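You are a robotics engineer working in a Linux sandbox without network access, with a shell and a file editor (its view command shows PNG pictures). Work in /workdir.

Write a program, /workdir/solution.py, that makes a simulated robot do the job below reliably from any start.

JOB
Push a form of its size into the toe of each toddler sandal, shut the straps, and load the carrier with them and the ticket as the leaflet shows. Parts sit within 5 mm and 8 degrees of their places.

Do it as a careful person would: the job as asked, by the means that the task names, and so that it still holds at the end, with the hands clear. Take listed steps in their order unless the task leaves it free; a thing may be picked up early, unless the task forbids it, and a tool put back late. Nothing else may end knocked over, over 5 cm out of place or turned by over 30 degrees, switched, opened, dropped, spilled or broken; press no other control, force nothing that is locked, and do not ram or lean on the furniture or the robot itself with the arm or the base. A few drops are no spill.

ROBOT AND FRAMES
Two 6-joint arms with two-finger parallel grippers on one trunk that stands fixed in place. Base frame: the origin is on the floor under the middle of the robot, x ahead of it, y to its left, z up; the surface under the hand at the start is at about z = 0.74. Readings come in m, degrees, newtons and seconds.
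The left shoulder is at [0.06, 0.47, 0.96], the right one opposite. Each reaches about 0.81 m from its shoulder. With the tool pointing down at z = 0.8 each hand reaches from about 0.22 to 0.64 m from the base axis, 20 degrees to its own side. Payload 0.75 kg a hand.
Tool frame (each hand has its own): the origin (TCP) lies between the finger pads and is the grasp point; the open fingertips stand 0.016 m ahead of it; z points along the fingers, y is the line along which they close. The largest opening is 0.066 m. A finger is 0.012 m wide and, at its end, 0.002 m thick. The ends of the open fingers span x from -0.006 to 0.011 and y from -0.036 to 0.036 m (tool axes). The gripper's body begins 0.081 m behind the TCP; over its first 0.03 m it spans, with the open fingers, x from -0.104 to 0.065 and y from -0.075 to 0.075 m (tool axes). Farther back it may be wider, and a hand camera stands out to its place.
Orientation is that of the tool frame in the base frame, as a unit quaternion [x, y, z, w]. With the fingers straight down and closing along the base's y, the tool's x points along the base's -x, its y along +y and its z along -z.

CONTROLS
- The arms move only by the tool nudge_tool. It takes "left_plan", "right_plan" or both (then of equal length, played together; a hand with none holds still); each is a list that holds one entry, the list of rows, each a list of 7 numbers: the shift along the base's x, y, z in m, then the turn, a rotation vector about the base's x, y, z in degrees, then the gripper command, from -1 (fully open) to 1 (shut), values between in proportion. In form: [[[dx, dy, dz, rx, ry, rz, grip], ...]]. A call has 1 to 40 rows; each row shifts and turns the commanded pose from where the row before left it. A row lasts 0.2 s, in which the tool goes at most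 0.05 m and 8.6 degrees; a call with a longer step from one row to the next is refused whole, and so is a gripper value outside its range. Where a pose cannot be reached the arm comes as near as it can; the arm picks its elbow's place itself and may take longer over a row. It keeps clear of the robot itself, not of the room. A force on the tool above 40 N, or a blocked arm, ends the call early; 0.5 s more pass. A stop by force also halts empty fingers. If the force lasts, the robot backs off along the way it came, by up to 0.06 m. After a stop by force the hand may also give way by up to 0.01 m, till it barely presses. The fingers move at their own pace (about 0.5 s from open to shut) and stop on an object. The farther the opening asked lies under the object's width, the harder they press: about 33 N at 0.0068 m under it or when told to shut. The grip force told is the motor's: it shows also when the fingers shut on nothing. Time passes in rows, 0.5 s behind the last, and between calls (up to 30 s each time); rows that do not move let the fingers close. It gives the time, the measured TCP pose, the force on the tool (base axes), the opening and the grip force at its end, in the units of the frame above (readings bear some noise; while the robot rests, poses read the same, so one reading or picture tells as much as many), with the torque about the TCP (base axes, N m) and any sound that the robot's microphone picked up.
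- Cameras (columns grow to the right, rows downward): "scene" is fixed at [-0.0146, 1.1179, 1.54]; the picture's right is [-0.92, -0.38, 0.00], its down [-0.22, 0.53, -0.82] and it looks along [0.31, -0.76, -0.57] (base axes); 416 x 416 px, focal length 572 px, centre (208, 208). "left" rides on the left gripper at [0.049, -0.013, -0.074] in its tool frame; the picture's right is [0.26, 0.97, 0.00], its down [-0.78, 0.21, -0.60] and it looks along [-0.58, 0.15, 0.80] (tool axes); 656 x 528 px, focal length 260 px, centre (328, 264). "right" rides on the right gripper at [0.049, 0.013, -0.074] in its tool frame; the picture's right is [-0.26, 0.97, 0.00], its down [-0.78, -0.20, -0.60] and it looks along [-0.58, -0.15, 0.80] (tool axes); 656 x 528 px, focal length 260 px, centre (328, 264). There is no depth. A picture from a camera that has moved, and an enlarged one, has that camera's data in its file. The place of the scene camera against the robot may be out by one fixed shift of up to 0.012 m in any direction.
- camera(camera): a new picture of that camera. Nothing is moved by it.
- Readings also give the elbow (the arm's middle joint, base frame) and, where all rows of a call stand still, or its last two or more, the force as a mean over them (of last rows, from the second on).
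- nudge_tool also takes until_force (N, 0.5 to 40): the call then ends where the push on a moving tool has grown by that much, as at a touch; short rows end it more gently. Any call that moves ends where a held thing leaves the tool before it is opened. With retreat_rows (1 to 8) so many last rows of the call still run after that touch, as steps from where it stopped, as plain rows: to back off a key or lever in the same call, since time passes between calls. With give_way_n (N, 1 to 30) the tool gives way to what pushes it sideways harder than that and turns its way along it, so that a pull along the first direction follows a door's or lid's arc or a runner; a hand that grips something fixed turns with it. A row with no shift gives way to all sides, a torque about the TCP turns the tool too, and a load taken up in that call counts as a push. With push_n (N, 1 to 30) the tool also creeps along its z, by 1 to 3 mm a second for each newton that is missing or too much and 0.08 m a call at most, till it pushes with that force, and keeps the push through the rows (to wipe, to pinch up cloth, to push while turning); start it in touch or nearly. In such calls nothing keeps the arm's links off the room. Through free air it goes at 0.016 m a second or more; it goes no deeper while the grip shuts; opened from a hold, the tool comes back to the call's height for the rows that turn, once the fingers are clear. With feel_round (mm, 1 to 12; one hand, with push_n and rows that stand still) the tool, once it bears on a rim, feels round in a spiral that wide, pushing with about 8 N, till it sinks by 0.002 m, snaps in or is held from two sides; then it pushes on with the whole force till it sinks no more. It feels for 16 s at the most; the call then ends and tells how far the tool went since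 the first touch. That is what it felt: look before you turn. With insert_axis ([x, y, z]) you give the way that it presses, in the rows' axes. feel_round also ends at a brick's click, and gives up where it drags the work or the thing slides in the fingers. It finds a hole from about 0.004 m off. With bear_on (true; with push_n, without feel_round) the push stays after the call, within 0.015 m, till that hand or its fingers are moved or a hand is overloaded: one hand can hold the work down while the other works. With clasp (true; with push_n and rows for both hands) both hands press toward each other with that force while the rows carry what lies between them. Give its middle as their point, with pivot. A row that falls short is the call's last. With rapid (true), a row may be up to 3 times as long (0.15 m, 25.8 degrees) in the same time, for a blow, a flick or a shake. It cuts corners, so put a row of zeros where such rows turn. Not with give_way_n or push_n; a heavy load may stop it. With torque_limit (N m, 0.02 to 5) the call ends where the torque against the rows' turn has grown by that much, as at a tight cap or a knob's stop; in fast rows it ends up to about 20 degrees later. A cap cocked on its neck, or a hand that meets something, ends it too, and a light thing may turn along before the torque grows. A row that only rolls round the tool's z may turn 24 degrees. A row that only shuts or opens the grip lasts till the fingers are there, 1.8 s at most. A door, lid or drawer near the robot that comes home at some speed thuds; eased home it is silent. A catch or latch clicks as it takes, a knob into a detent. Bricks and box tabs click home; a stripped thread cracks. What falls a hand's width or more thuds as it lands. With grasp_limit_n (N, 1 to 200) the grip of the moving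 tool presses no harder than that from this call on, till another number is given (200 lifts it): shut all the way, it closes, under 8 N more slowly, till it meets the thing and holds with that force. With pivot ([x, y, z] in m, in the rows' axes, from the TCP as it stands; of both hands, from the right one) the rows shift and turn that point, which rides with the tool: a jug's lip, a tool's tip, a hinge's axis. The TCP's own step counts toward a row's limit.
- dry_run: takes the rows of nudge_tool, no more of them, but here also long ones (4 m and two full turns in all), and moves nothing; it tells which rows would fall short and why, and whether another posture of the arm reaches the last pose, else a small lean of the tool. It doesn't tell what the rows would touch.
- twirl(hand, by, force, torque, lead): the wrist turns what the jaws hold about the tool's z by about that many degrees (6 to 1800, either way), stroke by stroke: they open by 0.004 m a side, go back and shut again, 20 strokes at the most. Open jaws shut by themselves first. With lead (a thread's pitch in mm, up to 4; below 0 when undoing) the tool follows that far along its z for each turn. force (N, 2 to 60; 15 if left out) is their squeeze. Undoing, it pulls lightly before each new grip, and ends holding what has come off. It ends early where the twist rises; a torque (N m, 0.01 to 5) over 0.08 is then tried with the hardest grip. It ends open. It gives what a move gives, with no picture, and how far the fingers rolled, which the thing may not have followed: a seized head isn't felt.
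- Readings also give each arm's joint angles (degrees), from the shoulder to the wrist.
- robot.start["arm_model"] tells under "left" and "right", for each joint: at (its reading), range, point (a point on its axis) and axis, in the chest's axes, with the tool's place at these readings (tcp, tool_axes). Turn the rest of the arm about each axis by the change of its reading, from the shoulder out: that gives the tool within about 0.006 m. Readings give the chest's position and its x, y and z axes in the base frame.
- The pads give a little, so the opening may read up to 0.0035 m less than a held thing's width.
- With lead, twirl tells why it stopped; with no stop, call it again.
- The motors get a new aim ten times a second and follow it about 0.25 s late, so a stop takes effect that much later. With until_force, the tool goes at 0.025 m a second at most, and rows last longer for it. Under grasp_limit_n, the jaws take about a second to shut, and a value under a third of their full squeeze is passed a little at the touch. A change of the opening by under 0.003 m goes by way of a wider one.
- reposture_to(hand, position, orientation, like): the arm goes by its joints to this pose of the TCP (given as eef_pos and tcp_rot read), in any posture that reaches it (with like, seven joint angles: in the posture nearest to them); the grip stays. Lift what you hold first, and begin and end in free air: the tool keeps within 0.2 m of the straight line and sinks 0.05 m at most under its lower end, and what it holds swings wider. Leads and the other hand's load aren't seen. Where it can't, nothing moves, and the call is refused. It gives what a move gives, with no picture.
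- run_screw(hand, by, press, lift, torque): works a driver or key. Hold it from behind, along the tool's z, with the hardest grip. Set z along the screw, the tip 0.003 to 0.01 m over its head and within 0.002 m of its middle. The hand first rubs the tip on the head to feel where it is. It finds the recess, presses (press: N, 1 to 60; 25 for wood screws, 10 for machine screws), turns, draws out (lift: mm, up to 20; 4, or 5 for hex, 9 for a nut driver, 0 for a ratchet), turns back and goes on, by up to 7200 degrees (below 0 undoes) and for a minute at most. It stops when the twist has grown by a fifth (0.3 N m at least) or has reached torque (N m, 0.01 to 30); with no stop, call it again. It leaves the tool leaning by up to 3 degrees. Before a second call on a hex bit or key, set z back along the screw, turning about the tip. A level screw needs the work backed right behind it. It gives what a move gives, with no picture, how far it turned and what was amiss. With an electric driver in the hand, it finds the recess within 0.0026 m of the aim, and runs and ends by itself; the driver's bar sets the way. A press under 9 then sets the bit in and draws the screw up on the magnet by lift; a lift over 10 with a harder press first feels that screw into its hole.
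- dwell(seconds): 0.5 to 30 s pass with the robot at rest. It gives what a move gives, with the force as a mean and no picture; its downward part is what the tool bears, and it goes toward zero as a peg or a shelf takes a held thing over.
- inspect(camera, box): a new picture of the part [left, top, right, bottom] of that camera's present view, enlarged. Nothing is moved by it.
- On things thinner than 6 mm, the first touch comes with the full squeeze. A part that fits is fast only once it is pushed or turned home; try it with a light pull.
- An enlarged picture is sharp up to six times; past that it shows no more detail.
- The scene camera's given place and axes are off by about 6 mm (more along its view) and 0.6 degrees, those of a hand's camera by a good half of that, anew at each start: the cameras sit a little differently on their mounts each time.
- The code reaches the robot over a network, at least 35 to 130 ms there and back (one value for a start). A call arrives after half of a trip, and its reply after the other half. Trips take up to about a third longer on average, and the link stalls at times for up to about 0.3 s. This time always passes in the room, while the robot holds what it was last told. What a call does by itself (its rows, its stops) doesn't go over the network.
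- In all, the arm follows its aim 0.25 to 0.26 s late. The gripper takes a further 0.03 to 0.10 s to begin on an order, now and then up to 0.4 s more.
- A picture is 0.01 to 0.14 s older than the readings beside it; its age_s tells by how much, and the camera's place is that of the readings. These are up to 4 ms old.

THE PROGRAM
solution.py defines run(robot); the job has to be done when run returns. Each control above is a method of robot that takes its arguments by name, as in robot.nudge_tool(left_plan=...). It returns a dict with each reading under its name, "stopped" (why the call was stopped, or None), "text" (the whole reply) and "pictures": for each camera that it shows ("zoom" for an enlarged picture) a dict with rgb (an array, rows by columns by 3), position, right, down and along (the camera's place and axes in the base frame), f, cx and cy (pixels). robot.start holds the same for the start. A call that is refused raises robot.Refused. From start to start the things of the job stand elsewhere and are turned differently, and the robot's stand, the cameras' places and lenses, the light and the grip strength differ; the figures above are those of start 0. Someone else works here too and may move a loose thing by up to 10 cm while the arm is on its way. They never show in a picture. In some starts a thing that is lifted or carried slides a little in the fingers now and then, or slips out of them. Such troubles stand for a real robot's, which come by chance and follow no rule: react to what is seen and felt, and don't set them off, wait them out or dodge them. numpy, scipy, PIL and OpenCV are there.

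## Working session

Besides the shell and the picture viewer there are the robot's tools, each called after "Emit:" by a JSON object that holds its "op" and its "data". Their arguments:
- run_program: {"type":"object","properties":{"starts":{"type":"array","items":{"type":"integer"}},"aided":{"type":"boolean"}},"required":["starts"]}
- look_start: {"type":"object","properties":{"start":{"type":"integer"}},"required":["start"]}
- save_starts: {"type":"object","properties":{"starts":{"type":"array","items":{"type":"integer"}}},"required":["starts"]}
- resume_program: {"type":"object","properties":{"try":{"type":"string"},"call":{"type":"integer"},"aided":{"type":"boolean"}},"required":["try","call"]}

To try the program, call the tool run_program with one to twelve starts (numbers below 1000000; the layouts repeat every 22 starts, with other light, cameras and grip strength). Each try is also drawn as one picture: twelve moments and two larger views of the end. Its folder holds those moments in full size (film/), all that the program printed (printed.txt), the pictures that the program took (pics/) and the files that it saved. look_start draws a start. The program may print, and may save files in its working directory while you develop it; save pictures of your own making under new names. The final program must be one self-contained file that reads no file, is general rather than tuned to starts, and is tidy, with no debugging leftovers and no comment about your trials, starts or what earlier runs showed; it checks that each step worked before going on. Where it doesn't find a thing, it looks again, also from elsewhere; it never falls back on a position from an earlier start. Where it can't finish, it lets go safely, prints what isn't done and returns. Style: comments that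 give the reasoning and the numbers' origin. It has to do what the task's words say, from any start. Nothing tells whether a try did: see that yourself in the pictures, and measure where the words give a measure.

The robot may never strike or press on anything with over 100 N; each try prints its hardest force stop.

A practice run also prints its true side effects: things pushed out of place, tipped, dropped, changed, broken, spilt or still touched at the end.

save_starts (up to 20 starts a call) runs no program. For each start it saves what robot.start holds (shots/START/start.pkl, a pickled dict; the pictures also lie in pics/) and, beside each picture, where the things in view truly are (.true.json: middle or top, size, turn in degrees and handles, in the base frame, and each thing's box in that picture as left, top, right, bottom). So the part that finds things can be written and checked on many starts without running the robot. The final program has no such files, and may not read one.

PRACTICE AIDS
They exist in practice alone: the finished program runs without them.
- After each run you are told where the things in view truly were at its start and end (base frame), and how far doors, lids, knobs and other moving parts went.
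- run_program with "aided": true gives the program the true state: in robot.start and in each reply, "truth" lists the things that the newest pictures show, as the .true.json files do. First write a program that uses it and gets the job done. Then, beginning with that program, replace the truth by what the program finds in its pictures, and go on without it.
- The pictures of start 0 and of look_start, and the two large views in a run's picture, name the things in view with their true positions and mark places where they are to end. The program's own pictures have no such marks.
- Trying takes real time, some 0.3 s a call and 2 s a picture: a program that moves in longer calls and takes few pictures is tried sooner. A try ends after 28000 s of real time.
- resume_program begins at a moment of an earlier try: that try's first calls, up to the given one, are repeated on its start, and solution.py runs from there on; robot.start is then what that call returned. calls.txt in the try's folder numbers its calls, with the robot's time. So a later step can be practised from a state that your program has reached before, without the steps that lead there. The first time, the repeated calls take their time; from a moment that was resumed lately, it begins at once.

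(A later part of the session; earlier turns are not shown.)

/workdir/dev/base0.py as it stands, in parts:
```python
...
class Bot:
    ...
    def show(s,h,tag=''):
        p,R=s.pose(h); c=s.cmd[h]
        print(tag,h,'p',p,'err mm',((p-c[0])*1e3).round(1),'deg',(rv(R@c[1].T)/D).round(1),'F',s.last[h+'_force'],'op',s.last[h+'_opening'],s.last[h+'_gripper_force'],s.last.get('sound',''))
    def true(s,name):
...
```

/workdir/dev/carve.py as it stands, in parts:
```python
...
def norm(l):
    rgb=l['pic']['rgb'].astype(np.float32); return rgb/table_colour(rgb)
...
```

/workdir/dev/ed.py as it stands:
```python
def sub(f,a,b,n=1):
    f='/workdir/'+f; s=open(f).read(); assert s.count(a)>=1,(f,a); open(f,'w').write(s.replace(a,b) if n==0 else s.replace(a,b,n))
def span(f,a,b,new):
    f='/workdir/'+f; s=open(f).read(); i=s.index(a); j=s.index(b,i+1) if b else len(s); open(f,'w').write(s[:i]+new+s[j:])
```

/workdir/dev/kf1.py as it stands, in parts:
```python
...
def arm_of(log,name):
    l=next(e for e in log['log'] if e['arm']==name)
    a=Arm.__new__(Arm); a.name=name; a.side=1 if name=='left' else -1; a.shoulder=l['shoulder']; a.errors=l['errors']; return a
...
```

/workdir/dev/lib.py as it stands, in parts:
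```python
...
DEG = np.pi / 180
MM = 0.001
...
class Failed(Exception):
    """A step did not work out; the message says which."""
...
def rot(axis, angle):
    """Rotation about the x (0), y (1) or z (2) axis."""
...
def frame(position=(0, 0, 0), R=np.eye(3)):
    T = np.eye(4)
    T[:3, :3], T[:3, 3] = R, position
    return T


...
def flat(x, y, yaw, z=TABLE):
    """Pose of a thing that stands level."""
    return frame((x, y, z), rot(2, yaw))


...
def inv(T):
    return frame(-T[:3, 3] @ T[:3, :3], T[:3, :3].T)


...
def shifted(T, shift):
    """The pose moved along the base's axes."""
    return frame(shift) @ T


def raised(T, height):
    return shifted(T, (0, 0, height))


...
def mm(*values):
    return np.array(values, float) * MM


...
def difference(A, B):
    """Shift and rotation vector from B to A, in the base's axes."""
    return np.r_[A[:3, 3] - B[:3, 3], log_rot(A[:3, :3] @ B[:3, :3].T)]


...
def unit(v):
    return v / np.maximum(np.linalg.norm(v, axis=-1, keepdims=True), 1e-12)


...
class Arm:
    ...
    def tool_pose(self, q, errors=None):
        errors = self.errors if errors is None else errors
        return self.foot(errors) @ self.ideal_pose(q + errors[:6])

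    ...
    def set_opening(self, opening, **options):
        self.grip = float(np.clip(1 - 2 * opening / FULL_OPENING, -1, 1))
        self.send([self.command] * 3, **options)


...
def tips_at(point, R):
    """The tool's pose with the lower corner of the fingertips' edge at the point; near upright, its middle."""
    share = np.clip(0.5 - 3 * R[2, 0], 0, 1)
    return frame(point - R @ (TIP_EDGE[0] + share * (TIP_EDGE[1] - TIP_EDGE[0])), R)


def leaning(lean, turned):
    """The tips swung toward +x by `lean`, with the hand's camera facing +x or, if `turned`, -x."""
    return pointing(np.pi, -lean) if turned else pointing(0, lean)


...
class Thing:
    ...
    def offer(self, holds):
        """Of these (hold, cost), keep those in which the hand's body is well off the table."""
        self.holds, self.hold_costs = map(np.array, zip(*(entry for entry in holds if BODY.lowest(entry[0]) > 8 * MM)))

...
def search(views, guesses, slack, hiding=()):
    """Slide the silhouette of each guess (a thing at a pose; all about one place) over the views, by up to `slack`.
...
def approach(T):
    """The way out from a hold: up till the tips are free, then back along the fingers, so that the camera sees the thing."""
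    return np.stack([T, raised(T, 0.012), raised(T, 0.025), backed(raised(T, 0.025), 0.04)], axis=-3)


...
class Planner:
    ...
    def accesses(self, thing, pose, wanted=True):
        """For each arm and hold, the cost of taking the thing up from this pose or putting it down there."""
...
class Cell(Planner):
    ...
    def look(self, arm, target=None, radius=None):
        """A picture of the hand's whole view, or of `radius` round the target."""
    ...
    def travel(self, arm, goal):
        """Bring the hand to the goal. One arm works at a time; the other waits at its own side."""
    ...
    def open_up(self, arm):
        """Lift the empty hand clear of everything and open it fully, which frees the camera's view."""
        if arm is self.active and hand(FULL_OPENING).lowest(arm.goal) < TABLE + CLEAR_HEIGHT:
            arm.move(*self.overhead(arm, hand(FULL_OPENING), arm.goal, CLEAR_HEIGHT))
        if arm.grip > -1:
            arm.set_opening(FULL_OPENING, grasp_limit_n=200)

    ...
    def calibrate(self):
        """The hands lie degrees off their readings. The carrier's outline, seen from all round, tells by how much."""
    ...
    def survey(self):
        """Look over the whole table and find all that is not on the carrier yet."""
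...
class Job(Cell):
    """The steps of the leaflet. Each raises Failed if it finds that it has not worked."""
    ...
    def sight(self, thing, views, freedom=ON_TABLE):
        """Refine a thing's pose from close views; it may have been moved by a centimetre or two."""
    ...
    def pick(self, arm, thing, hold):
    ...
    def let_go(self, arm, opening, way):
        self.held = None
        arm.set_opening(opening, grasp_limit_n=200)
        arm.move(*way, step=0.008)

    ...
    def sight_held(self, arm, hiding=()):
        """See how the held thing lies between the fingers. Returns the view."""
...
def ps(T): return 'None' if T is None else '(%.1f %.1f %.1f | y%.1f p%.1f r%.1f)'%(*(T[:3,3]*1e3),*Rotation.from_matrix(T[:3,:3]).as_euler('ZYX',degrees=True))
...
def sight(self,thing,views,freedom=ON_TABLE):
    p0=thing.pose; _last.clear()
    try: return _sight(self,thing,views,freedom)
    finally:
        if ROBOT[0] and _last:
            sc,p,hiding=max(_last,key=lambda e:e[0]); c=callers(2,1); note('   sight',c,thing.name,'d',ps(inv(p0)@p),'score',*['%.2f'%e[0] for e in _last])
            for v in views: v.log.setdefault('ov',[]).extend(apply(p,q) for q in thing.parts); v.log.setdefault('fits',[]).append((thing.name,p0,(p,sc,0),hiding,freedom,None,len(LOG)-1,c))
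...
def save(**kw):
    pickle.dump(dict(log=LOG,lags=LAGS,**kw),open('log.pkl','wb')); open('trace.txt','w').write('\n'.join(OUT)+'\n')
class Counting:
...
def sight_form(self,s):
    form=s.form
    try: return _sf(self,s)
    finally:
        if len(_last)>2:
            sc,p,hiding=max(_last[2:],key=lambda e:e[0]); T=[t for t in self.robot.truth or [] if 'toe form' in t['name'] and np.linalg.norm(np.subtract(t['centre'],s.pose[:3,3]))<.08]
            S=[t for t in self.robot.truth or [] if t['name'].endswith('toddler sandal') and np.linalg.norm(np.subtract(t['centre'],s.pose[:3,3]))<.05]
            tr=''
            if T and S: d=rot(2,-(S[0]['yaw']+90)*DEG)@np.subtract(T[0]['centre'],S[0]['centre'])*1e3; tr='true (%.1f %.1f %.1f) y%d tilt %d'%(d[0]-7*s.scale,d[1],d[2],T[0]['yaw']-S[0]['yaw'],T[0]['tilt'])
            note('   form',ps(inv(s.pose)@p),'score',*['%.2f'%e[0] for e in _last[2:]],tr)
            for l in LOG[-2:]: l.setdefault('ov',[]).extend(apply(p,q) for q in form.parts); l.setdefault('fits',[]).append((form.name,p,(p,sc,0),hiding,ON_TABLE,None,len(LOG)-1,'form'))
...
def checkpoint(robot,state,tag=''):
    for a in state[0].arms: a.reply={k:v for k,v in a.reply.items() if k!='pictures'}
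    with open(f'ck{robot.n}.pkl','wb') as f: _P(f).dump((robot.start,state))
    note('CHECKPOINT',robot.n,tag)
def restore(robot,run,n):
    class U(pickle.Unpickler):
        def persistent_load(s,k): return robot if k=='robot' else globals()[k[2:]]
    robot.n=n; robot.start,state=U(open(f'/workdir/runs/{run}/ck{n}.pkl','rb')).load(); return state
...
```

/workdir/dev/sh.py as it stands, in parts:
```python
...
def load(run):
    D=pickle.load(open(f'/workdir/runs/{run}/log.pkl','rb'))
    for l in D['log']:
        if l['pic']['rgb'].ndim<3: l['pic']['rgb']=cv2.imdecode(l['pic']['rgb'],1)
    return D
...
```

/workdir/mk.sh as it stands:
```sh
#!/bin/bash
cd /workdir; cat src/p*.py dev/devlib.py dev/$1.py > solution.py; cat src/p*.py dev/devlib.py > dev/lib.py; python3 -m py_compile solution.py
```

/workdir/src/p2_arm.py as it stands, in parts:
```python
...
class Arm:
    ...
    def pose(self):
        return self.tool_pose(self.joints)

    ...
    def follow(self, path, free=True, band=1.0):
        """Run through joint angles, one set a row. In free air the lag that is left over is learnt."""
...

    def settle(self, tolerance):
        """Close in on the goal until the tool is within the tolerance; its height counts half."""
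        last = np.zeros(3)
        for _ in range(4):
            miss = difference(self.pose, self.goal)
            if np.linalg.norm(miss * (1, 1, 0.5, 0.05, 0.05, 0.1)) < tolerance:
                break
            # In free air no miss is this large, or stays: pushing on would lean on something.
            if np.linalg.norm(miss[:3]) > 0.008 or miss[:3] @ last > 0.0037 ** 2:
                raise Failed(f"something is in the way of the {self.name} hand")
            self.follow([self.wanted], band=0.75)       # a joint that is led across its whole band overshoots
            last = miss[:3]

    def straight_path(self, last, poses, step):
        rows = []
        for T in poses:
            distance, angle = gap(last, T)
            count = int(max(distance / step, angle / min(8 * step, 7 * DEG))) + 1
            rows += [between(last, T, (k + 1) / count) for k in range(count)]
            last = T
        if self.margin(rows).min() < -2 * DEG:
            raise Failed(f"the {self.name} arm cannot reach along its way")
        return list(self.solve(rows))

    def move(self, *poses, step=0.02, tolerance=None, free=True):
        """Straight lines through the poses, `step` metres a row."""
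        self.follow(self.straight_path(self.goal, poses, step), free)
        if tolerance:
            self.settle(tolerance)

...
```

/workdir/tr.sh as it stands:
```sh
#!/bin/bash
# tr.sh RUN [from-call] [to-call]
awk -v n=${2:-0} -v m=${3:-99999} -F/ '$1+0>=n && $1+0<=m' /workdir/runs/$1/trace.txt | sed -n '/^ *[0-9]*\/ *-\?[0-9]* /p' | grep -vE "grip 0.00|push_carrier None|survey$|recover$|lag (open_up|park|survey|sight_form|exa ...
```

```bash
cd /workdir && ./tr.sh 034_start0 50 118 | grep -E "pick|put_down|FAIL|STOP" | cut -c1-140; grep -l "left the tool" runs/*/trace.txt runs/*/printed.txt; for f in runs/*/trace.txt; do echo -n "$(echo $f | cut -d/ -f2):$(grep -c 'pick .* sandal' $f)/$(grep -c 'pick .* form' $f) "; done; echo; grep -h "sight_held<put_down" runs/*/trace.txt | wc -l; grep "sight_held<put_down" runs/*/trace.txt | python3 -c "
import sys,re
for l in sys.stdin:
    m=re.search(r'd \((\S+) (\S+) (\S+) \| y(\S+) p(\S+) r(\S+)\)',l)
    if m:
        v=[float(x) for x in m.groups()]
        if max(map(abs,v[:3]))>3.5 or max(map(abs,v[3:]))>3: print(l.strip()[:150])
"
```

```text
 52/ 17 pick right sandal 24 L (-46.3 -30.7 45.1 y165.0 p20.0 r180.0)
 54/ 18 sight pick sandal 24 L d (0.8 -0.7 0 y0.2) score 1.45 1.45
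 60/ 18 put_down right (490.8 50.4 752.0 y30.0)
 62/ 18 lag put_down<fetch [ 0.8 -1.2 -3. ] [-0.1 0.1 0.1] op 0.0037
 63/ 19 fit sight_held<put_down sandal 24 L d (-3.6 0.3 -1.4 y0.5 p2.6 r0.6) share 0.87 len 0.37
 64/ 19 lag put_down<fetch [ 1.2 -2.2 -2.3] [-0.1 0.1 0. ] op 0.0037
 67/ 19 lag put_down<fetch [-2.2 0.3 3.4] [-0.1 0. 0.1] op 0.0037
 69/ 19 pick left sandal 24 L (-46.3 30.7 45.1 y-165.0 p20.0 r-180.0)
 74/ 20 sight pick sandal 24 L d (-1.8 3.3 0 y1.4.0) score 1.43 1.39
 82/ 20 put_down left (542.6 242.8 747.0 y-0.3 p0.0 r0)
 84/ 21 fit sight_held<put_down sandal 24 L d (-0.3 -0.5 0.4 y-1.5 p-0.2 r0.4) share 0.66 len 0.42
 88/ 21 lag put_down<seat [0.3 0.4 2.2] [-0.1 -0.1 0.4] op 0.0037
 97/ 23 pick left sandal 24 L (-46.3 30.7 45.1 y-165.0 p20.0 r-180.0)
 99/ 24 sight pick sandal 24 L d (-1.2 0.8 0 y0.5 p0.0 r0) score 1.41 1.41
 105/ 24 put_down left (543.4 242.2 747.0 y-0.3)
 107/ 25 fit sight_held<put_down sandal 24 L d (1.0 -1.1 -0.2 y-1.3 p-0.1 r0) share 0.71 len 0.41
 109/ 25 lag put_down<seat [ 0.7 -0.4 3.9] [-0.1 -0.4 -0. ] op 0.0038
 118/ 27 pick left form 24 (-3.5 0 19.9 y180.0 p25.0 r180.0)
runs/027_start10/trace.txt
runs/032_start10/trace.txt
runs/034_start0/trace.txt
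runs/013_start8/printed.txt
runs/014_start8/printed.txt
runs/017_start8/printed.txt
runs/027_start10/printed.txt
runs/034_start0/printed.txt
022_start8:3/0 023_start6:6/0 023_start8:9/0 026_start10:16/0 026_start8:16/0 027_start10:4/3 027_start8:3/5 028_start10:2/1 028_start8:2/1 029_start10:0/1 030_start10:0/0 031_start10:0/0 032_start10:7/5 032_start8:6/5 033_start10:0/0 034_start0:6/3 034_start1:7/6 034_start2:6/6 034_start3:2/0 034_start4:8/6 034_start5:10/5 
94
runs/026_start10/trace.txt: 103/ 29    fit sight_held<put_down is_pink d (-2.7 2.9 -5.0 | y5.0 p6.7 r-1.0) share 0.87 len 0.23
runs/026_start10/trace.txt: 162/ 44    fit sight_held<put_down is_pink d (-1.3 -2.3 -6.2 | y-2.4 p6.3 r0.4) share 0.50 len 0.22
runs/026_start10/trace.txt: 206/ 52    fit sight_held<put_down is_pink d (-0.0 -2.9 -0.7 | y-3.1 p-0.1 r-1.0) share 0.57 len 0.38
runs/026_start10/trace.txt: 227/ 56    fit sight_held<put_down is_pink d (3.2 -4.0 0.8 | y-4.6 p-0.1 r0.2) share 0.72 len 0.26
runs/026_start10/trace.txt: 300/ 80    fit sight_held<put_down is_yellow d (3.4 4.6 0.3 | y3.6 p-1.0 r2.0) share 0.77 len 0.20
runs/026_start10/trace.txt: 411/117    fit sight_held<put_down is_yellow d (-0.3 -1.9 -0.8 | y-0.9 p3.1 r-0.5) share 0.35 len 0.24
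runs/026_start8/trace.txt: 142/ 38    fit sight_held<put_down is_pink d (6.4 -6.0 5.3 | y-5.8 p-5.1 r-2.1) share 0.67 len 0.21
runs/026_start8/trace.txt: 272/ 62    fit sight_held<put_down is_yellow d (2.4 3.4 -1.1 | y3.7 p1.3 r0.7) share 0.75 len 0.20
runs/026_start8/trace.txt: 293/ 66    fit sight_held<put_down is_yellow d (2.5 -3.7 -0.9 | y-3.2 p1.0 r-0.5) share 0.39 len 0.27
runs/026_start8/trace.txt: 295/ 67    fit sight_held<put_down is_yellow d (2.5 -3.8 -0.8 | y-3.1 p1.1 r-0.7) share 0.35 len 0.27
runs/027_start10/trace.txt:  80/ 25    fit sight_held<put_down sandal 24 L d (2.0 -3.3 0.4 | y-3.9 p0.2 r0.3) share 0.88 len 0.38
runs/027_start10/trace.txt: 100/ 27    fit sight_held<put_down sandal 24 L d (4.2 1.9 3.8 | y3.5 p-1.9 r-1.1) share 0.59 len 0.37
runs/027_start10/trace.txt: 221/ 46    fit sight_held<put_down sandal 24 R d (1.6 -4.4 0.4 | y-4.8 p0.7 r0.5) share 0.65 len 0.40
runs/027_start8/trace.txt:  61/ 19    fit sight_held<put_down sandal 24 L d (2.0 2.9 0.9 | y3.8 p0.2 r-0.7) share 0.80 len 0.38
runs/027_start8/trace.txt: 194/ 45    fit sight_held<put_down sandal 24 R d (2.4 3.9 1.6 | y4.7 p-0.5 r-0.5) share 0.78 len 0.39
runs/027_start8/trace.txt: 263/ 58    fit sight_held<put_down form 24 d (1.4 0.2 2.3 | y3.8 p-0.8 r-0.8) share 0.29 len 0.16
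runs/034_start0/trace.txt:  63/ 19    fit sight_held<put_down sandal 24 L d (-3.6 0.3 -1.4 | y0.5 p2.6 r0.6) share 0.87 len 0.37
```

```bash
cd /workdir && for r in 027_start10 032_start10; do grep -B7 -A2 "STOP.*left the tool" runs/$r/trace.txt | cut -c1-160; echo; done; for r in 013 014 017; do grep -B2 "left the tool" runs/${r}_start8/printed.txt | cut -c1-200 | head -12; echo; done
```

```text
 287/ 60    fit track_carrier<survey carrier d (0.1 -0.1 -0.0 | y0.0 p0.0 r-0.0) share 0.80 len 3.09
 303/ 66    fit track_carrier<survey carrier d (0.0 -0.0 -0.0 | y0.0 p0.0 r-0.0) share 0.78 len 5.51
 303/ 66 insert_form sandal 24 R
 303/ 66 push_carrier None
 303/ 66 pick left form 24 (-3.5 0.0 19.9 | y180.0 p25.0 r180.0)
 305/ 67    sight pick form 24 d (-0.9 0.2 0.0 | y-0.5 p-0.0 r0.0) score 0.96 0.99
 309/ 67    grip 0.0489
 310/ 67    STOP stopped in row 5 (left hand): the held thing left the tool; the commanded pose is now the measured one
 312/ 67    lag let_go<pick [ 1.3 -3.7  6.4] [-0.8 -0.7  0.1] op 0.0651
 312/ 67 recover

 457/ 85    fit sight_held<load_ticket ticket d (-0.1 -0.0 -0.1 | y0.1 p-0.3 r-0.0) share 0.99 len 0.26
 457/ 85    fit track_carrier<load_ticket carrier d (0.0 0.0 0.0 | y0.0 p0.0 r0.0) share 0.00 len 0.00
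 457/ 85    fit track_carrier<load_ticket carrier d (-3.5 0.0 -0.0 | y-0.9 p0.0 r0.0) share 0.15 len 0.13
 457/ 85 recover
 457/ 85    grip 0.0474
 457/ 85 put_down right (645.7 -231.1 746.8 | y158.7 p0.1 r-0.1)
 459/ 85    lag put_down<recover [0.7 0.9 3.6] [ 0.4 -0.2 -0. ] op 0.0473
 460/ 85    STOP stopped in row 2 (right hand): the held thing left the tool; the commanded pose is now the measured one
 460/ 85 survey
 461/ 85    lag open_up<survey [ 4.8  3.6 15.6] [ 0.4 -1.2  0.3] op 0.0002

shut r t82 [ 0.3591 -0.2077  0.7623] err [ 0.3 -0.1  0.4] [ 0.2  0.1 -0.1] F [-5.3, -1.9, 8.0] op 0.0409 32.9 []
fshut rel (0.8 0.4 -1.4 | y0.5 p-2.3 r-3.1) abs (356.9 -203.7 738.6 | y111.5 p-2.3 r-3.1) 0.35 0.15
  NOTE t83 ['stopped in row 4 (right hand): the held thing left the tool; the commanded pose is now the measured one'] {'stopped': 'stopped in row 4 (right hand): the held thing left the tool; the com
--
  File "solution.py", line 261, in send
    raise Failed(f"the {self.name} arm was stopped: {reply['stopped']}")
<run_path>.Failed: the right arm was stopped: stopped in row 4 (right hand): the held thing left the tool; the commanded pose is now the measured one

at r t40 [ 0.3603 -0.2128  0.7585] err [-0.4 -0.2 -0.5] [-0.  -0.1 -0.1] F [-3.2, -4.5, -2.0] op 0.0603 0.1 []
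shut r t42 [ 0.3634 -0.2088  0.7682] err [2.7 3.9 9.2] [ 0.7 -0.8 -0. ] F [-4.7, -3.4, 10.8] op 0.0367 31.5 []
  NOTE t44 ['stopped in row 5 (right hand): the held thing left the tool; the commanded pose is now the measured one'] {'stopped': 'stopped in row 5 (right hand): the held thing left the tool; the com
the right arm was stopped: stopped in row 5 (right hand): the held thing left the tool; the commanded pose is now the measured one
--
  NOTE t261 ['stops so far: 3, the hardest at 43 N'] {'stopped': None, 'stops so far': '3, the hardest at 43 N'}
shut r t261 [ 0.3721 -0.1988  0.7599] err [0.5 0.  0.4] [-0.   0.1 -0.1] F [-6.5, -3.3, 3.4] op 0.0445 9.3 []
  NOTE t263 ['stops so far: 3, the hardest at 43 N', 'stopped in row 5 (right hand): the held thing left the tool; the commanded pose is now the measured one'] {'stopped': 'stopped in row 5 (right han
the right arm was stopped: stopped in row 5 (right hand): the held thing left the tool; the commanded pose is now the measured one

at r t91 [ 0.3605 -0.2119  0.7589] err [ 0.1 -0.2  0.1] [-0.1 -0.2  0.1] F [-7.6, -3.6, 4.2] op 0.0603 0.1 []
up r t96 [ 0.3603 -0.2116  0.8781] err [-0.2  0.2 -0.8] [-0.   0.2 -0.3] F [-0.5, 0.9, -7.5] op 0.0462 7.6 []
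  NOTE t99 ['stopped in row 12 (right hand): the held thing left the tool; the commanded pose is now the measured one']
--
  File "solution.py", line 269, in send
    raise Failed(f"the {self.name} arm was stopped: {reply['stopped']}")
<run_path>.Failed: the right arm was stopped: stopped in row 12 (right hand): the held thing left the tool; the commanded pose is now the measured one
```

```bash
cd /workdir && python3 - <<'E'
import sys; sys.path.insert(0,'dev')
from ed import *
span('src/p2_arm.py','    def settle(self','    def straight_path','''    def settle(self, tolerance):
        """Close in on the goal until the tool is within the tolerance; its height counts half."""
        misses = []
        for _ in range(7):
            miss = difference(self.pose, self.goal)
            if np.linalg.norm(miss * (1, 1, 0.5, 0.05, 0.05, 0.1)) < tolerance:
                break
            # In free air a miss stays under 8 mm and does not last. Any other is a touch: pushing on would lean on something.
            misses.append(miss[:3])
            if np.linalg.norm(miss[:3]) > 0.012 or len(misses) > 2 and min(misses[-3:] @ unit(miss[:3])) > 0.0045:
                raise Failed(f"something is in the way of the {self.name} hand")
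            self.follow([self.wanted], band=0.75)       # a joint that is led across its whole band overshoots

''')
E
cat > dev/e18.py <<'E'
def run(robot):
    robot=Counting(robot); j=Job(robot)
    try:
        j.calibrate(); j.survey(); checkpoint(robot,(j,0))
        forms=sorted(j.forms,key=lambda f:j.accesses(f,f.pose).min())
        form=forms[0]; form.held_opening=(0.02,0.06)
        for force,z,x,lean in [(8,2,-4,20),(8,-0.5,-4,20),(20,-0.5,-4,20),(200,-0.5,-4,20),(20,-0.5,-10,0),(200,-0.5,-10,0),(4,-0.5,-10,0),(8,2,-4,20)]:
            form.grip_force=force
            form.offer((tips_at(mm(x*form.scale,0,z),leaning(l*DEG,t)),0) for l,t in [(-lean,0),(lean,0),(lean,1),(-lean,1)][1::2])
            c=j.accesses(form,form.pose); k,i=np.unravel_index(c.argmin(),c.shape); arm=j.arms[k]; ops=[]
            try:
                j.pick(arm,form,form.holds[i]); ops.append(arm.opening); T=raised(arm.goal,-0.018); arm.move(T)
                for n in range(6):
                    arm.move(shifted(T,(0,0.02,0)),shifted(T,(0,-0.02,0)),T,step=0.012); ops.append(arm.opening)
                j.sight_held(arm); rel=inv(form.holds[i]@inv(j.hold))
                arm.move(raised(j.source@j.hold,0.0),step=0.004,free=False); form.pose=j.source; j.let_go(arm,form.approach_opening,approach(j.source@j.hold)[1:])
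                print(form.name,force,z,x,lean,arm.name,ops,arm.reply[arm.name+'_gripper_force'],ps(rel))
            except Failed as e:
                print(form.name,force,z,x,lean,arm.name,ops,'LOST',str(e)[:70],arm.opening); j.held=None; j.open_up(arm); j.look(arm)
                T=[t for t in robot.truth if 'toe form' in t['name']]; t=min(T,key=lambda t:np.linalg.norm(np.subtract(t['centre'],form.pose[:3,3]))); print('   ',t['centre'],t['yaw'],t['tilt'])
                if t['tilt']>10: forms.remove(form); form=forms[0]; form.held_opening=(0.02,0.06)
                else: form.pose=flat(*t['centre'][:2],(t['yaw']+90)*DEG)
    except Exception as e: print('FAILED',traceback.format_exc())
    finally: save()
E
./mk.sh e18
```

```text
(no output)
```

Emit:
{"op": "run_program", "data": {"starts": [0,1], "aided": true}}

```text
start 0: the program ran to its end; ended at 421 s after 154 calls; force stops 0; side effects: none; picture: runs/036_start0/film.png
truly, at the start (base frame, m): sandal carrier middle [0.554, 0.085, 0.754], turned -90.0 degrees; pink left toddler sandal middle [0.39, -0.281, 0.77], turned -10.0 degrees; large toe form middle [0.307, 0.271, 0.757], turned 121.0 degrees; pink right toddler sandal middle [0.514, 0.456, 0.77], turned -176.0 degrees; large toe form middle [0.349, -0.017, 0.757], turned 155.0 degrees; yellow left toddler sandal middle [0.562, -0.236, 0.767], turned 8.0 degrees; small toe form middle [0.358, 0.087, 0.756], turned 38.0 degrees; yellow right toddler sandal middle [0.353, 0.456, 0.767], turned 149.0 degrees; small toe form middle [0.346, -0.131, 0.756], turned 69.0 degrees; lot ticket middle [0.741, -0.185, 0.785], turned -58.0 degrees; pink left toddler sandal strap middle [0.455, -0.278, 0.797], turned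 to 95.1 degrees (shut 0.0, open 125.0); yellow right toddler sandal strap middle [0.394, 0.415, 0.79], turned to 95.1 degrees (shut 0.0, open 125.0); yellow left toddler sandal strap middle [0.616, -0.214, 0.791], turned to 95.0 degrees (shut 0.0, open 125.0); pink right toddler sandal strap middle [0.578, 0.446, 0.796], turned to 95.1 degrees (shut 0.0, open 125.0)
truly, at the end (base frame, m): sandal carrier middle [0.554, 0.085, 0.754], turned -90.0 degrees; pink left toddler sandal middle [0.39, -0.281, 0.77], turned -10.0 degrees; large toe form middle [0.305, 0.302, 0.749], turned -22.0 degrees; pink right toddler sandal middle [0.514, 0.456, 0.77], turned -176.0 degrees; large toe form middle [0.348, -0.018, 0.757], turned 151.0 degrees; yellow left toddler sandal middle [0.562, -0.236, 0.767], turned 8.0 degrees; small toe form middle [0.358, 0.087, 0.756], turned 38.0 degrees; yellow right toddler sandal middle [0.353, 0.456, 0.767], turned 149.0 degrees; small toe form middle [0.346, -0.131, 0.756], turned 69.0 degrees; lot ticket middle [0.741, -0.185, 0.785], turned -58.0 degrees; yellow right toddler sandal strap middle [0.394, 0.415, 0.79], turned to 95.1 degrees (shut 0.0, open 125.0); pink right toddler sandal strap middle [0.578, 0.446, 0.796], turned to 95.1 degrees (shut 0.0, open 125.0); ticket stand middle [0.741, -0.185, 0.752], turned -58.0 degrees; leaflet middle [0.793, 0.106, 0.873], turned -89.0 degrees
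truly, parts that move: pink left toddler sandal strap turns from 0 (shut) to 125 (open) degrees: 95.1 at the start, 95.1 to 95.1 on the way, 95.1 at the end; yellow right toddler sandal strap turns from 0 (shut) to 125 (open) degrees: 95.1 at the start, 95.1 to 95.1 on the way, 95.1 at the end; yellow left toddler sandal strap turns from 0 (shut) to 125 (open) degrees: 95 at the start, 95 to 95 on the way, 95 at the end; pink right toddler sandal strap turns from 0 (shut) to 125 (open) degrees: 95.1 at the start, 95.1 to 95.1 on the way, 95.1 at the end
0 -0.5 -10 0 right [0.0504] LOST the right arm was stopped: stopped in row 2 (right hand): the held thi 0.0405
FAILED Traceback (most recent call last):
  File "solution.py", line 2243, in run
    j.pick(arm,form,form.holds[i]); ops.append(arm.opening); T=raised(arm.goal,-0.018); arm.move(T)
                                                                                        ~~~~~~~~^^^
  File "solution.py", line 360, in move
    self.follow(self.straight_path(self.goal, poses, step), free)
    ~~~~~~~~~~~^^^^^^^^^^^^^^^^^^^^^^^^^^^^^^^^^^^^^^^^^^^^^^^^^^
  File "solution.py", line 2197, in follow
    trim=0.; q0=self.joints.copy(); _follow(self,path,free,band); d=difference(self.pose,self.goal)
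                                    ~~~~~~~^^^^^^^^^^^^^^^^^^^^^
  File "solution.py", line 314, in follow
    self.send(commands + commands[-1:])
    ~~~~~~~~~^^^^^^^^^^^^^^^^^^^^^^^^^^
  File "solution.py", line 293, in send
    raise Failed(f"the {self.name} arm was stopped: {reply['stopped']}")
<run_path>.Failed: the right arm was stopped: stopped in row 2 (right hand): the held thing left the tool; the commanded pose is now the measured one

During handling of the above exception, another exception occurred:

Traceback (most recent call last):
  File "solution.py", line 2250, in run
    print(form.name,force,z,x,lean,arm.name,ops,'LOST',str(e)[:70],arm.opening); j.held=None; j.open_up(arm); j.look(arm)
                                                                                              ~~~~~~~~~^^^^^
  File "solution.py", line 1605, in open_up
    arm.move(*self.overhead(arm, hand(FULL_OPENING), arm.goal, CLEAR_HEIGHT))
    ~~~~~~~~^^^^^^^^^^^^^^^^^^^^^^^^^^^^^^^^^^^^^^^^^^^^^^^^^^^^^^^^^^^^^^^^^
  File "solution.py", line 360, in move
    self.follow(self.straight_path(self.goal, poses, step), free)
    ~~~~~~~~~~~^^^^^^^^^^^^^^^^^^^^^^^^^^^^^^^^^^^^^^^^^^^^^^^^^^
  File "solution.py", line 2197, in follow
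    trim=0.; q0=self.joints.copy(); _follow(self,path,free,band); d=difference(self.pose,self.goal)
                                    ~~~~~~~^^^^^^^^^^^^^^^^^^^^^
  File "solution.py", line 314, in follow
    self.send(commands + commands[-1:])
    ~~~~~~~~~^^^^^^^^^^^^^^^^^^^^^^^^^^
  File "solution.py", line 293, in send
    raise Failed(f"the {self.name} arm was stopped: {reply['stopped']}")
<run_path>.Failed: the right arm was stopped: stopped in row 4 (right hand): the held thing left the tool; the commanded pose is now the measured one

start 1: the program ran to its end; ended at 516 s after 210 calls; force stops 0; side effects: none; picture: runs/036_start1/film.png
truly, at the start (base frame, m): sandal carrier middle [0.585, 0.023, 0.754], turned -87.0 degrees; pink left toddler sandal middle [0.402, -0.355, 0.77], turned 178.0 degrees; large toe form middle [0.403, 0.188, 0.757], turned -93.0 degrees; pink right toddler sandal middle [0.556, 0.408, 0.77], turned 1.0 degrees; large toe form middle [0.385, -0.057, 0.757], turned 81.0 degrees; yellow left toddler sandal middle [0.63, -0.315, 0.767], turned -8.0 degrees; small toe form middle [0.345, 0.065, 0.756], turned -115.0 degrees; yellow right toddler sandal middle [0.363, 0.376, 0.767], turned -111.0 degrees; small toe form middle [0.4, -0.165, 0.756], turned 86.0 degrees; lot ticket middle [0.737, -0.292, 0.785], turned -85.0 degrees; pink left toddler sandal strap middle [0.338, -0.368, 0.797], turned to 95.1 degrees (shut 0.0, open 125.0); yellow right toddler sandal strap middle [0.396, 0.424, 0.79], turned to 95.1 degrees (shut 0.0, open 125.0); pink right toddler sandal strap middle [0.493, 0.422, 0.796], turned to 95.1 degrees (shut 0.0, open 125.0)
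truly, at the end (base frame, m): sandal carrier middle [0.585, 0.023, 0.754], turned -87.0 degrees; pink left toddler sandal middle [0.402, -0.355, 0.77], turned 178.0 degrees; large toe form middle [0.403, 0.188, 0.757], turned -93.0 degrees; pink right toddler sandal middle [0.556, 0.408, 0.77], turned 1.0 degrees; large toe form middle [0.388, -0.058, 0.757], turned 85.0 degrees; yellow left toddler sandal middle [0.63, -0.315, 0.767], turned -8.0 degrees; small toe form middle [0.345, 0.065, 0.756], turned -115.0 degrees; yellow right toddler sandal middle [0.363, 0.376, 0.767], turned -111.0 degrees; small toe form middle [0.4, -0.165, 0.756], turned 86.0 degrees; lot ticket middle [0.737, -0.292, 0.785], turned -85.0 degrees; pink left toddler sandal strap middle [0.338, -0.368, 0.797], turned to 95.1 degrees (shut 0.0, open 125.0); yellow right toddler sandal strap middle [0.396, 0.424, 0.79], turned to 95.1 degrees (shut 0.0, open 125.0); pink right toddler sandal strap middle [0.493, 0.422, 0.796], turned to 95.1 degrees (shut 0.0, open 125.0); yellow left toddler sandal strap middle [0.688, -0.309, 0.791], turned to 95.0 degrees (shut 0.0, open 125.0); ticket stand middle [0.737, -0.292, 0.752], turned -85.0 degrees
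truly, parts that move: pink left toddler sandal strap turns from 0 (shut) to 125 (open) degrees: 95.1 at the start, 95.1 to 95.1 on the way, 95.1 at the end; yellow right toddler sandal strap turns from 0 (shut) to 125 (open) degrees: 95.1 at the start, 95.1 to 95.1 on the way, 95.1 at the end; pink right toddler sandal strap turns from 0 (shut) to 125 (open) degrees: 95.1 at the start, 95.1 to 95.1 on the way, 95.1 at the end; yellow left toddler sandal strap turns from 0 (shut) to 125 (open) degrees: 95 at the start, 95 to 95 on the way, 95 at the end
5 | y-3.9 p-6.1 r-0.8)
form 24 4 -0.5 -10 0 right [0.0516] LOST the right arm was stopped: stopped in row 9 (right hand): the held thi 0.0451
FAILED Traceback (most recent call last):
  File "solution.py", line 2245, in run
    arm.move(shifted(T,(0,0.02,0)),shifted(T,(0,-0.02,0)),T,step=0.012); ops.append(arm.opening)
    ~~~~~~~~^^^^^^^^^^^^^^^^^^^^^^^^^^^^^^^^^^^^^^^^^^^^^^^^^^^^^^^^^^^
  File "solution.py", line 360, in move
    self.follow(self.straight_path(self.goal, poses, step), free)
    ~~~~~~~~~~~^^^^^^^^^^^^^^^^^^^^^^^^^^^^^^^^^^^^^^^^^^^^^^^^^^
  File "solution.py", line 2197, in follow
    trim=0.; q0=self.joints.copy(); _follow(self,path,free,band); d=difference(self.pose,self.goal)
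                                    ~~~~~~~^^^^^^^^^^^^^^^^^^^^^
  File "solution.py", line 314, in follow
    self.send(commands + commands[-1:])
    ~~~~~~~~~^^^^^^^^^^^^^^^^^^^^^^^^^^
  File "solution.py", line 293, in send
    raise Failed(f"the {self.name} arm was stopped: {reply['stopped']}")
<run_path>.Failed: the right arm was stopped: stopped in row 9 (right hand): the held thing left the tool; the commanded pose is now the measured one

During handling of the above exception, another exception occurred:

Traceback (most recent call last):
  File "solution.py", line 2250, in run
    print(form.name,force,z,x,lean,arm.name,ops,'LOST',str(e)[:70],arm.opening); j.held=None; j.open_up(arm); j.look(arm)
                                                                                              ~~~~~~~~~^^^^^
  File "solution.py", line 1605, in open_up
    arm.move(*self.overhead(arm, hand(FULL_OPENING), arm.goal, CLEAR_HEIGHT))
    ~~~~~~~~^^^^^^^^^^^^^^^^^^^^^^^^^^^^^^^^^^^^^^^^^^^^^^^^^^^^^^^^^^^^^^^^^
  File "solution.py", line 360, in move
    self.follow(self.straight_path(self.goal, poses, step), free)
    ~~~~~~~~~~~^^^^^^^^^^^^^^^^^^^^^^^^^^^^^^^^^^^^^^^^^^^^^^^^^^
  File "solution.py", line 2197, in follow
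    trim=0.; q0=self.joints.copy(); _follow(self,path,free,band); d=difference(self.pose,self.goal)
                                    ~~~~~~~^^^^^^^^^^^^^^^^^^^^^
  File "solution.py", line 314, in follow
    self.send(commands + commands[-1:])
    ~~~~~~~~~^^^^^^^^^^^^^^^^^^^^^^^^^^
  File "solution.py", line 293, in send
    raise Failed(f"the {self.name} arm was stopped: {reply['stopped']}")
<run_path>.Failed: the right arm was stopped: stopped in row 4 (right hand): the held thing left the tool; the commanded pose is now the measured one
```

```bash
cd /workdir; for s in 0 1; do grep -E "^form|^    \[" runs/036_start$s/printed.txt | cut -c1-200; done
```

```text
form 24 8 2 -4 20 left [0.0496, 0.0496, 0.0496, 0.0496, 0.0496, 0.0497, 0.0497] 0.1 (-0.3 0.2 0.4 | y2.6 p-1.1 r-0.9)
form 24 8 -0.5 -4 20 left [0.0512, 0.0512, 0.0512, 0.0512, 0.0512, 0.0512, 0.0512] 0.1 (-0.3 0.4 0.6 | y2.6 p-1.1 r-1.4)
form 24 20 -0.5 -4 20 left [] LOST the left arm was stopped: stopped in row 6 (left hand): the held thing 0.0642
    [0.313, 0.272, 0.757] 126.0 0
form 24 200 -0.5 -4 20 left [0.0357, 0.0353, 0.0353, 0.0353, 0.0353, 0.0352, 0.0352] LOST the form 24 has turned in the fingers 0.0352
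    [0.305, 0.302, 0.749] -22.0 165
form 24 20 -0.5 -10 0 right [0.0504] LOST the right arm was stopped: stopped in row 2 (right hand): the held thi 0.0405
form 24 8 2 -4 20 right [0.0483, 0.0483, 0.0483, 0.0483, 0.0483, 0.0483, 0.0483] 0.1 (-0.5 0.3 -0.1 | y-0.7 p-0.4 r1.9)
form 24 8 -0.5 -4 20 right [0.0498, 0.0498, 0.0498, 0.0498, 0.0498, 0.0498, 0.0498] 0.1 (0.8 0.6 -1.0 | y1.3 p0.7 r-0.8)
form 24 20 -0.5 -4 20 right [0.0486, 0.0486, 0.0486, 0.0486, 0.0486, 0.0487, 0.0487] 0.0 (0.5 0.2 1.1 | y-0.6 p-0.1 r1.8)
form 24 200 -0.5 -4 20 right [0.0498, 0.0498, 0.0498, 0.05, 0.05, 0.05, 0.05] 0.1 (0.1 0.3 -0.8 | y0.6 p-0.1 r0.6)
form 24 20 -0.5 -10 0 right [0.0502, 0.0502, 0.0502, 0.0502, 0.0502, 0.0501, 0.0501] 0.0 (0.0 -0.3 0.2 | y-0.7 p-0.0 r1.3)
form 24 200 -0.5 -10 0 right [0.0395, 0.0389, 0.0386, 0.0382, 0.0379, 0.0372, 0.0372] 0.0 (3.9 -2.3 9.5 | y-3.9 p-6.1 r-0.8)
form 24 4 -0.5 -10 0 right [0.0516] LOST the right arm was stopped: stopped in row 9 (right hand): the held thi 0.0451
```

```bash
cd /workdir && ls runs/036_start0/*.pkl runs/036_start1/*.pkl; cat > dev/e18.py <<'E'
RESUME=('036_start0',52)
def run(robot):
    robot=Counting(robot)
    try:
        if RESUME: j,_=restore(robot,*RESUME)
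        else: j=Job(robot); j.calibrate(); j.survey(); checkpoint(robot,(j,0))
        forms=sorted(j.forms,key=lambda f:j.accesses(f,f.pose).min())
        form=forms[0]
        for force,z,x,lean in [(20,-4,-10,20),(200,-4,-10,20),(200,-4,-10,0),(200,-4,-10,35),(8,-4,-10,20),(20,-6,-4,20),(200,-6,-14,20)]:
            form.held_opening=(0.02,0.06)
            form.offer((tips_at(mm(x*form.scale,0,0),leaning(l*DEG,t)),0) for l,t in [(lean,0),(-lean,1)])
            c=j.accesses(form,form.pose); k,i=np.unravel_index(c.argmin(),c.shape); arm=j.arms[k]; ops=[]; hold=form.holds[i]
            try:
                j.open_up(arm); j.travel(arm, approach(form.pose @ hold)[-1]); j.sight(form, [j.look(arm)]); way = approach(form.pose @ hold)
                arm.set_opening(form.approach_opening, grasp_limit_n=force)
                arm.move(way[2], way[1], step=0.012, tolerance=0.0015)
                arm.move(raised(way[0],z*MM), step=0.004, free=False); ops.append(round((arm.pose[2,3]-way[0][2,3])*1e3,1))
                arm.set_opening(0); ops.append(round((arm.pose[2,3]-way[0][2,3])*1e3,1))
                j.held, j.hold, j.source = form, inv(form.pose) @ arm.pose, form.pose; ops.append(arm.opening)
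                T=raised(way[0], 0.035); arm.move(way[1],T,step=.007); ops.append(arm.opening)
                for n in range(4):
                    arm.move(shifted(T,(0,0.03,0))@frame(R=rot(2,.2)),shifted(T,(0,-0.03,0))@frame(R=rot(2,-.2)),T,step=0.025); ops.append(arm.opening)
                j.sight_held(arm); rel=inv(hold@inv(j.hold))
                arm.move(raised(j.source@j.hold,0.0),step=0.004,free=False); form.pose=j.source; j.let_go(arm,form.approach_opening,approach(j.source@j.hold)[1:])
                print(form.name,force,z,x,lean,arm.name,*ops,ps(rel))
            except Failed as e:
                print(form.name,force,z,x,lean,arm.name,*ops,'LOST',str(e)[26:70],arm.opening); j.held=None; arm.set_opening(.066); j.open_up(arm); j.look(arm)
                T=[t for t in robot.truth if 'toe form' in t['name']]; t=min(T,key=lambda t:np.linalg.norm(np.subtract(t['centre'],form.pose[:3,3]))); print('   ',t['centre'],t['yaw'],t['tilt'])
                if t['tilt']>10: forms.remove(form); form=forms[0]
                else: form.pose=flat(*t['centre'][:2],(t['yaw']+90)*DEG)
    except Exception as e: print('FAILED',repr(e))
    finally: save()
E
./mk.sh e18
```

```text
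runs/036_start0/ck68.pkl
runs/036_start0/log.pkl
runs/036_start1/ck68.pkl
runs/036_start1/log.pkl
```

Emit:
{"op": "resume_program", "data": {"try": "036_start0", "call": 52, "aided": true}}

```text
start 0: the program ran to its end; ended at 182 s after 0 calls; force stops 0; side effects: none; picture: runs/037_start0/film.png
truly, at the start (base frame, m): sandal carrier middle [0.554, 0.085, 0.754], turned -90.0 degrees; pink left toddler sandal middle [0.39, -0.281, 0.77], turned -10.0 degrees; large toe form middle [0.307, 0.271, 0.757], turned 121.0 degrees; pink right toddler sandal middle [0.514, 0.456, 0.77], turned -176.0 degrees; large toe form middle [0.349, -0.017, 0.757], turned 155.0 degrees; yellow left toddler sandal middle [0.562, -0.236, 0.767], turned 8.0 degrees; small toe form middle [0.358, 0.087, 0.756], turned 38.0 degrees; yellow right toddler sandal middle [0.353, 0.456, 0.767], turned 149.0 degrees; small toe form middle [0.346, -0.131, 0.756], turned 69.0 degrees; lot ticket middle [0.741, -0.185, 0.785], turned -58.0 degrees; pink left toddler sandal strap middle [0.455, -0.278, 0.797], turned to 95.1 degrees (shut 0.0, open 125.0); yellow right toddler sandal strap middle [0.394, 0.415, 0.79], turned to 95.1 degrees (shut 0.0, open 125.0); yellow left toddler sandal strap middle [0.616, -0.214, 0.791], turned to 95.0 degrees (shut 0.0, open 125.0); pink right toddler sandal strap middle [0.578, 0.446, 0.796], turned to 95.1 degrees (shut 0.0, open 125.0)
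truly, at the end (base frame, m): sandal carrier middle [0.554, 0.085, 0.754], turned -90.0 degrees; pink left toddler sandal middle [0.39, -0.281, 0.77], turned -10.0 degrees; large toe form middle [0.307, 0.271, 0.757], turned 121.0 degrees; pink right toddler sandal middle [0.514, 0.456, 0.77], turned -176.0 degrees; large toe form middle [0.349, -0.017, 0.757], turned 155.0 degrees; yellow left toddler sandal middle [0.562, -0.236, 0.767], turned 8.0 degrees; small toe form middle [0.358, 0.087, 0.756], turned 38.0 degrees; yellow right toddler sandal middle [0.353, 0.456, 0.767], turned 149.0 degrees; small toe form middle [0.346, -0.131, 0.756], turned 69.0 degrees; lot ticket middle [0.741, -0.185, 0.785], turned -58.0 degrees; pink left toddler sandal strap middle [0.455, -0.278, 0.797], turned to 95.1 degrees (shut 0.0, open 125.0); yellow right toddler sandal strap middle [0.394, 0.415, 0.79], turned to 95.1 degrees (shut 0.0, open 125.0); yellow left toddler sandal strap middle [0.616, -0.214, 0.791], turned to 95.0 degrees (shut 0.0, open 125.0); pink right toddler sandal strap middle [0.578, 0.446, 0.796], turned to 95.1 degrees (shut 0.0, open 125.0)
truly, parts that move: pink left toddler sandal strap turns from 0 (shut) to 125 (open) degrees: 95.1 at the start, 95.1 to 95.1 on the way, 95.1 at the end; yellow right toddler sandal strap turns from 0 (shut) to 125 (open) degrees: 95.1 at the start, 95.1 to 95.1 on the way, 95.1 at the end; yellow left toddler sandal strap turns from 0 (shut) to 125 (open) degrees: 95 at the start, 95 to 95 on the way, 95 at the end; pink right toddler sandal strap turns from 0 (shut) to 125 (open) degrees: 95.1 at the start, 95.1 to 95.1 on the way, 95.1 at the end
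FAILED FileNotFoundError(2, 'No such file or directory')
```

```bash
cd /workdir && sed -i "s/'036_start0',52/'036_start0',68/" dev/e18.py && ./mk.sh e18
```

```text
(no output)
```

Emit:
{"op": "resume_program", "data": {"try": "036_start0", "call": 68, "aided": true}}

```text
start 0: the program ran to its end; ended at 456 s after 103 calls; force stops 1, the hardest at 40 N; side effects: none; picture: runs/038_start0/film.png
truly, at the start (base frame, m): sandal carrier middle [0.554, 0.085, 0.754], turned -90.0 degrees; pink left toddler sandal middle [0.39, -0.281, 0.77], turned -10.0 degrees; large toe form middle [0.307, 0.271, 0.757], turned 121.0 degrees; pink right toddler sandal middle [0.514, 0.456, 0.77], turned -176.0 degrees; large toe form middle [0.349, -0.017, 0.757], turned 155.0 degrees; yellow left toddler sandal middle [0.562, -0.236, 0.767], turned 8.0 degrees; small toe form middle [0.358, 0.087, 0.756], turned 38.0 degrees; yellow right toddler sandal middle [0.353, 0.456, 0.767], turned 149.0 degrees; small toe form middle [0.346, -0.131, 0.756], turned 69.0 degrees; lot ticket middle [0.741, -0.185, 0.785], turned -58.0 degrees; pink left toddler sandal strap middle [0.455, -0.278, 0.797], turned to 95.1 degrees (shut 0.0, open 125.0); yellow right toddler sandal strap middle [0.394, 0.415, 0.79], turned to 95.1 degrees (shut 0.0, open 125.0); yellow left toddler sandal strap middle [0.616, -0.214, 0.791], turned to 95.0 degrees (shut 0.0, open 125.0); pink right toddler sandal strap middle [0.578, 0.446, 0.796], turned to 95.1 degrees (shut 0.0, open 125.0)
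truly, at the end (base frame, m): sandal carrier middle [0.554, 0.085, 0.754], turned -90.0 degrees; pink left toddler sandal middle [0.39, -0.281, 0.77], turned -10.0 degrees; large toe form middle [0.299, 0.253, 0.757], turned 114.0 degrees; pink right toddler sandal middle [0.514, 0.456, 0.77], turned -176.0 degrees; large toe form middle [0.349, -0.017, 0.757], turned 155.0 degrees; yellow left toddler sandal middle [0.562, -0.236, 0.767], turned 8.0 degrees; small toe form middle [0.358, 0.087, 0.756], turned 38.0 degrees; yellow right toddler sandal middle [0.353, 0.456, 0.767], turned 149.0 degrees; small toe form middle [0.346, -0.131, 0.756], turned 69.0 degrees; lot ticket middle [0.741, -0.185, 0.785], turned -58.0 degrees; yellow right toddler sandal strap middle [0.394, 0.415, 0.79], turned to 95.1 degrees (shut 0.0, open 125.0); pink right toddler sandal strap middle [0.578, 0.446, 0.796], turned to 95.1 degrees (shut 0.0, open 125.0); pink left toddler sandal strap middle [0.455, -0.278, 0.797], turned to 95.1 degrees (shut 0.0, open 125.0)
truly, parts that move: pink left toddler sandal strap turns from 0 (shut) to 125 (open) degrees: 95.1 at the start, 95.1 to 95.1 on the way, 95.1 at the end; yellow right toddler sandal strap turns from 0 (shut) to 125 (open) degrees: 95.1 at the start, 95.1 to 95.1 on the way, 95.1 at the end; yellow left toddler sandal strap turns from 0 (shut) to 125 (open) degrees: 95 at the start, 95 to 95 on the way, 95 at the end; pink right toddler sandal strap turns from 0 (shut) to 125 (open) degrees: 95.1 at the start, 95.1 to 95.1 on the way, 95.1 at the end
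form 24 20 -4 -10 20 left -1.4 -1.4 0.0503 0.0502 0.0504 0.0504 0.0504 0.0504 (-0.3 -0.0 0.6 | y1.4 p-0.2 r-1.2)
form 24 200 -4 -10 20 left -1.4 -0.9 0.0491 LOST stopped in row 6 (left hand): the force on t 0.0334
    [0.296, 0.263, 0.757] 121.0 0
form 24 200 -4 -10 0 left -1.9 -1.9 0.0507 0.0503 0.0476 0.0476 0.0476 0.0476 (0.9 0.2 1.0 | y-0.3 p-5.8 r-1.6)
form 24 200 -4 -10 35 left -1.1 -0.5 0.0492 LOST stopped in row 8 (left hand): the held thing 0.0
    [0.305, 0.254, 0.757] 112.0 0
form 24 8 -4 -10 20 left -1.4 -1.5 0.0597 0.0322 0.0 0.0 0.0 0.0 LOST  the fingers 0.0
    [0.305, 0.254, 0.757] 112.0 0
form 24 20 -6 -4 20 left -1.6 -1.7 0.0504 0.0504 0.0505 0.0505 0.0505 0.0505 (-0.4 0.1 -0.2 | y2.5 p-1.0 r0.4)
form 24 200 -6 -14 20 left -1.5 -1.3 0.049 LOST stopped in row 8 (left hand): the held thing 0.0
    [0.299, 0.253, 0.757] 114.0 0
```

```bash
cd /workdir && export OMP_NUM_THREADS=1 && cat > dev/kf4.py <<'E'
from kf1 import *
log=pickle.load(open('runs/034_start0/log.pkl','rb')); a=arm_of(log,'left')
for l in log['lags']:
    if l['n'] in (127,130,131,155,158,159,196,199,200) : 
        T=a.tool_pose(l['q0'] if l['n'] not in (127,155,196) else l['q']); print(l['n'],l['tag'],ps(T),'closing axis',T[:3,1],np.degrees(np.arctan2(T[1,1],T[0,1])))
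E
python3 dev/kf4.py; python3 - <<'E'
import json,glob
print(open('/workdir/runs/034_start0/calls.txt').read().split('\n')[125:131])
E
ls runs/034_start0/ | head -30; cat dev/sh.py | head -40
```

```text
127 pick<fetch (309.9 273.5 792.4 | y37.1 p25.1 r-177.7) closing axis [ 0.59 -0.81 -0.04] -53.862793225986046
131 survey<recover (352.7 265.9 891.6 | y67.8 p18.3 r-170.0) closing axis [ 0.89 -0.42 -0.16] -25.387968344599543
155 pick<fetch (357.9 256.7 792.6 | y50.4 p25.3 r-177.3) closing axis [ 0.76 -0.65 -0.04] -40.75995708757105
158 open_up<survey (525.7 244.8 870.6 | y-166.0 p4.8 r-164.7) closing axis [-0.21  0.94 -0.26] 102.73491947201691
196 pick<fetch (350.8 -11.7 790.2 | y70.9 p24.7 r-177.0) closing axis [ 0.94 -0.35 -0.05] -20.38326727996576
200 survey<recover (385.2 16.6 913.8 | y89.7 p23.2 r-173.1) closing axis [ 0.99 -0.05 -0.11] -3.038352827077246
['126 368.2 s nudge_tool', '127 370.0 s nudge_tool', '128 370.1 s camera', '129 373.9 s nudge_tool', '130 375.4 s nudge_tool', '131 384.0 s nudge_tool']
calls.txt
ck118.pkl
ck145.pkl
ck189.pkl
ck229.pkl
ck269.pkl
ck297.pkl
ck317.pkl
ck52.pkl
ck97.pkl
film
film.png
log.pkl
pics
printed.txt
solution.py
trace.txt
from vw import *
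import glob
def lastrun(): return sorted(glob.glob('/workdir/runs/[0-9]*'))[-1].split('/')[-1]
def load(run):
    D=pickle.load(open(f'/workdir/runs/{run}/log.pkl','rb'))
    for l in D['log']:
        if l['pic']['rgb'].ndim<3: l['pic']['rgb']=cv2.imdecode(l['pic']['rgb'],1)
    return D
def draw(l,g=1,i=''):
    im=(255*(l['pic']['rgb'][...,::-1]/255)**g).astype(np.uint8)
    for P in l.get('ov',[]): cv2.polylines(im,[(cv2.convexHull(projl(l,P).astype(np.float32)).clip(-3000,3000)*16-8).astype(np.int32)],True,(0,255,0),1,cv2.LINE_AA,4)
    cv2.putText(im,'%s %s %s'%(i,l['arm'][0],l['tag']),(5,22),0,.7,(0,255,255),2); return im
if __name__=='__main__':
    run=lastrun() if sys.argv[1]=='-' else sys.argv[1]
    L=load(run)['log']; A=sys.argv[4:]
    def ok(i,l):
        for a in A:
            if a[0].isdigit():
                lo,_,hi=a.partition('-')
                if int(lo)<=i<=int(hi or lo): return True
            elif l['tag'].startswith(a): return True
        return not A
    S=[draw(l,.8,i) for i,l in enumerate(L) if ok(i,l)]
    mont(S,'/workdir/tmp/m.png',int(sys.argv[2]),float(sys.argv[3])); print(run,len(S),'of',len(L))
```

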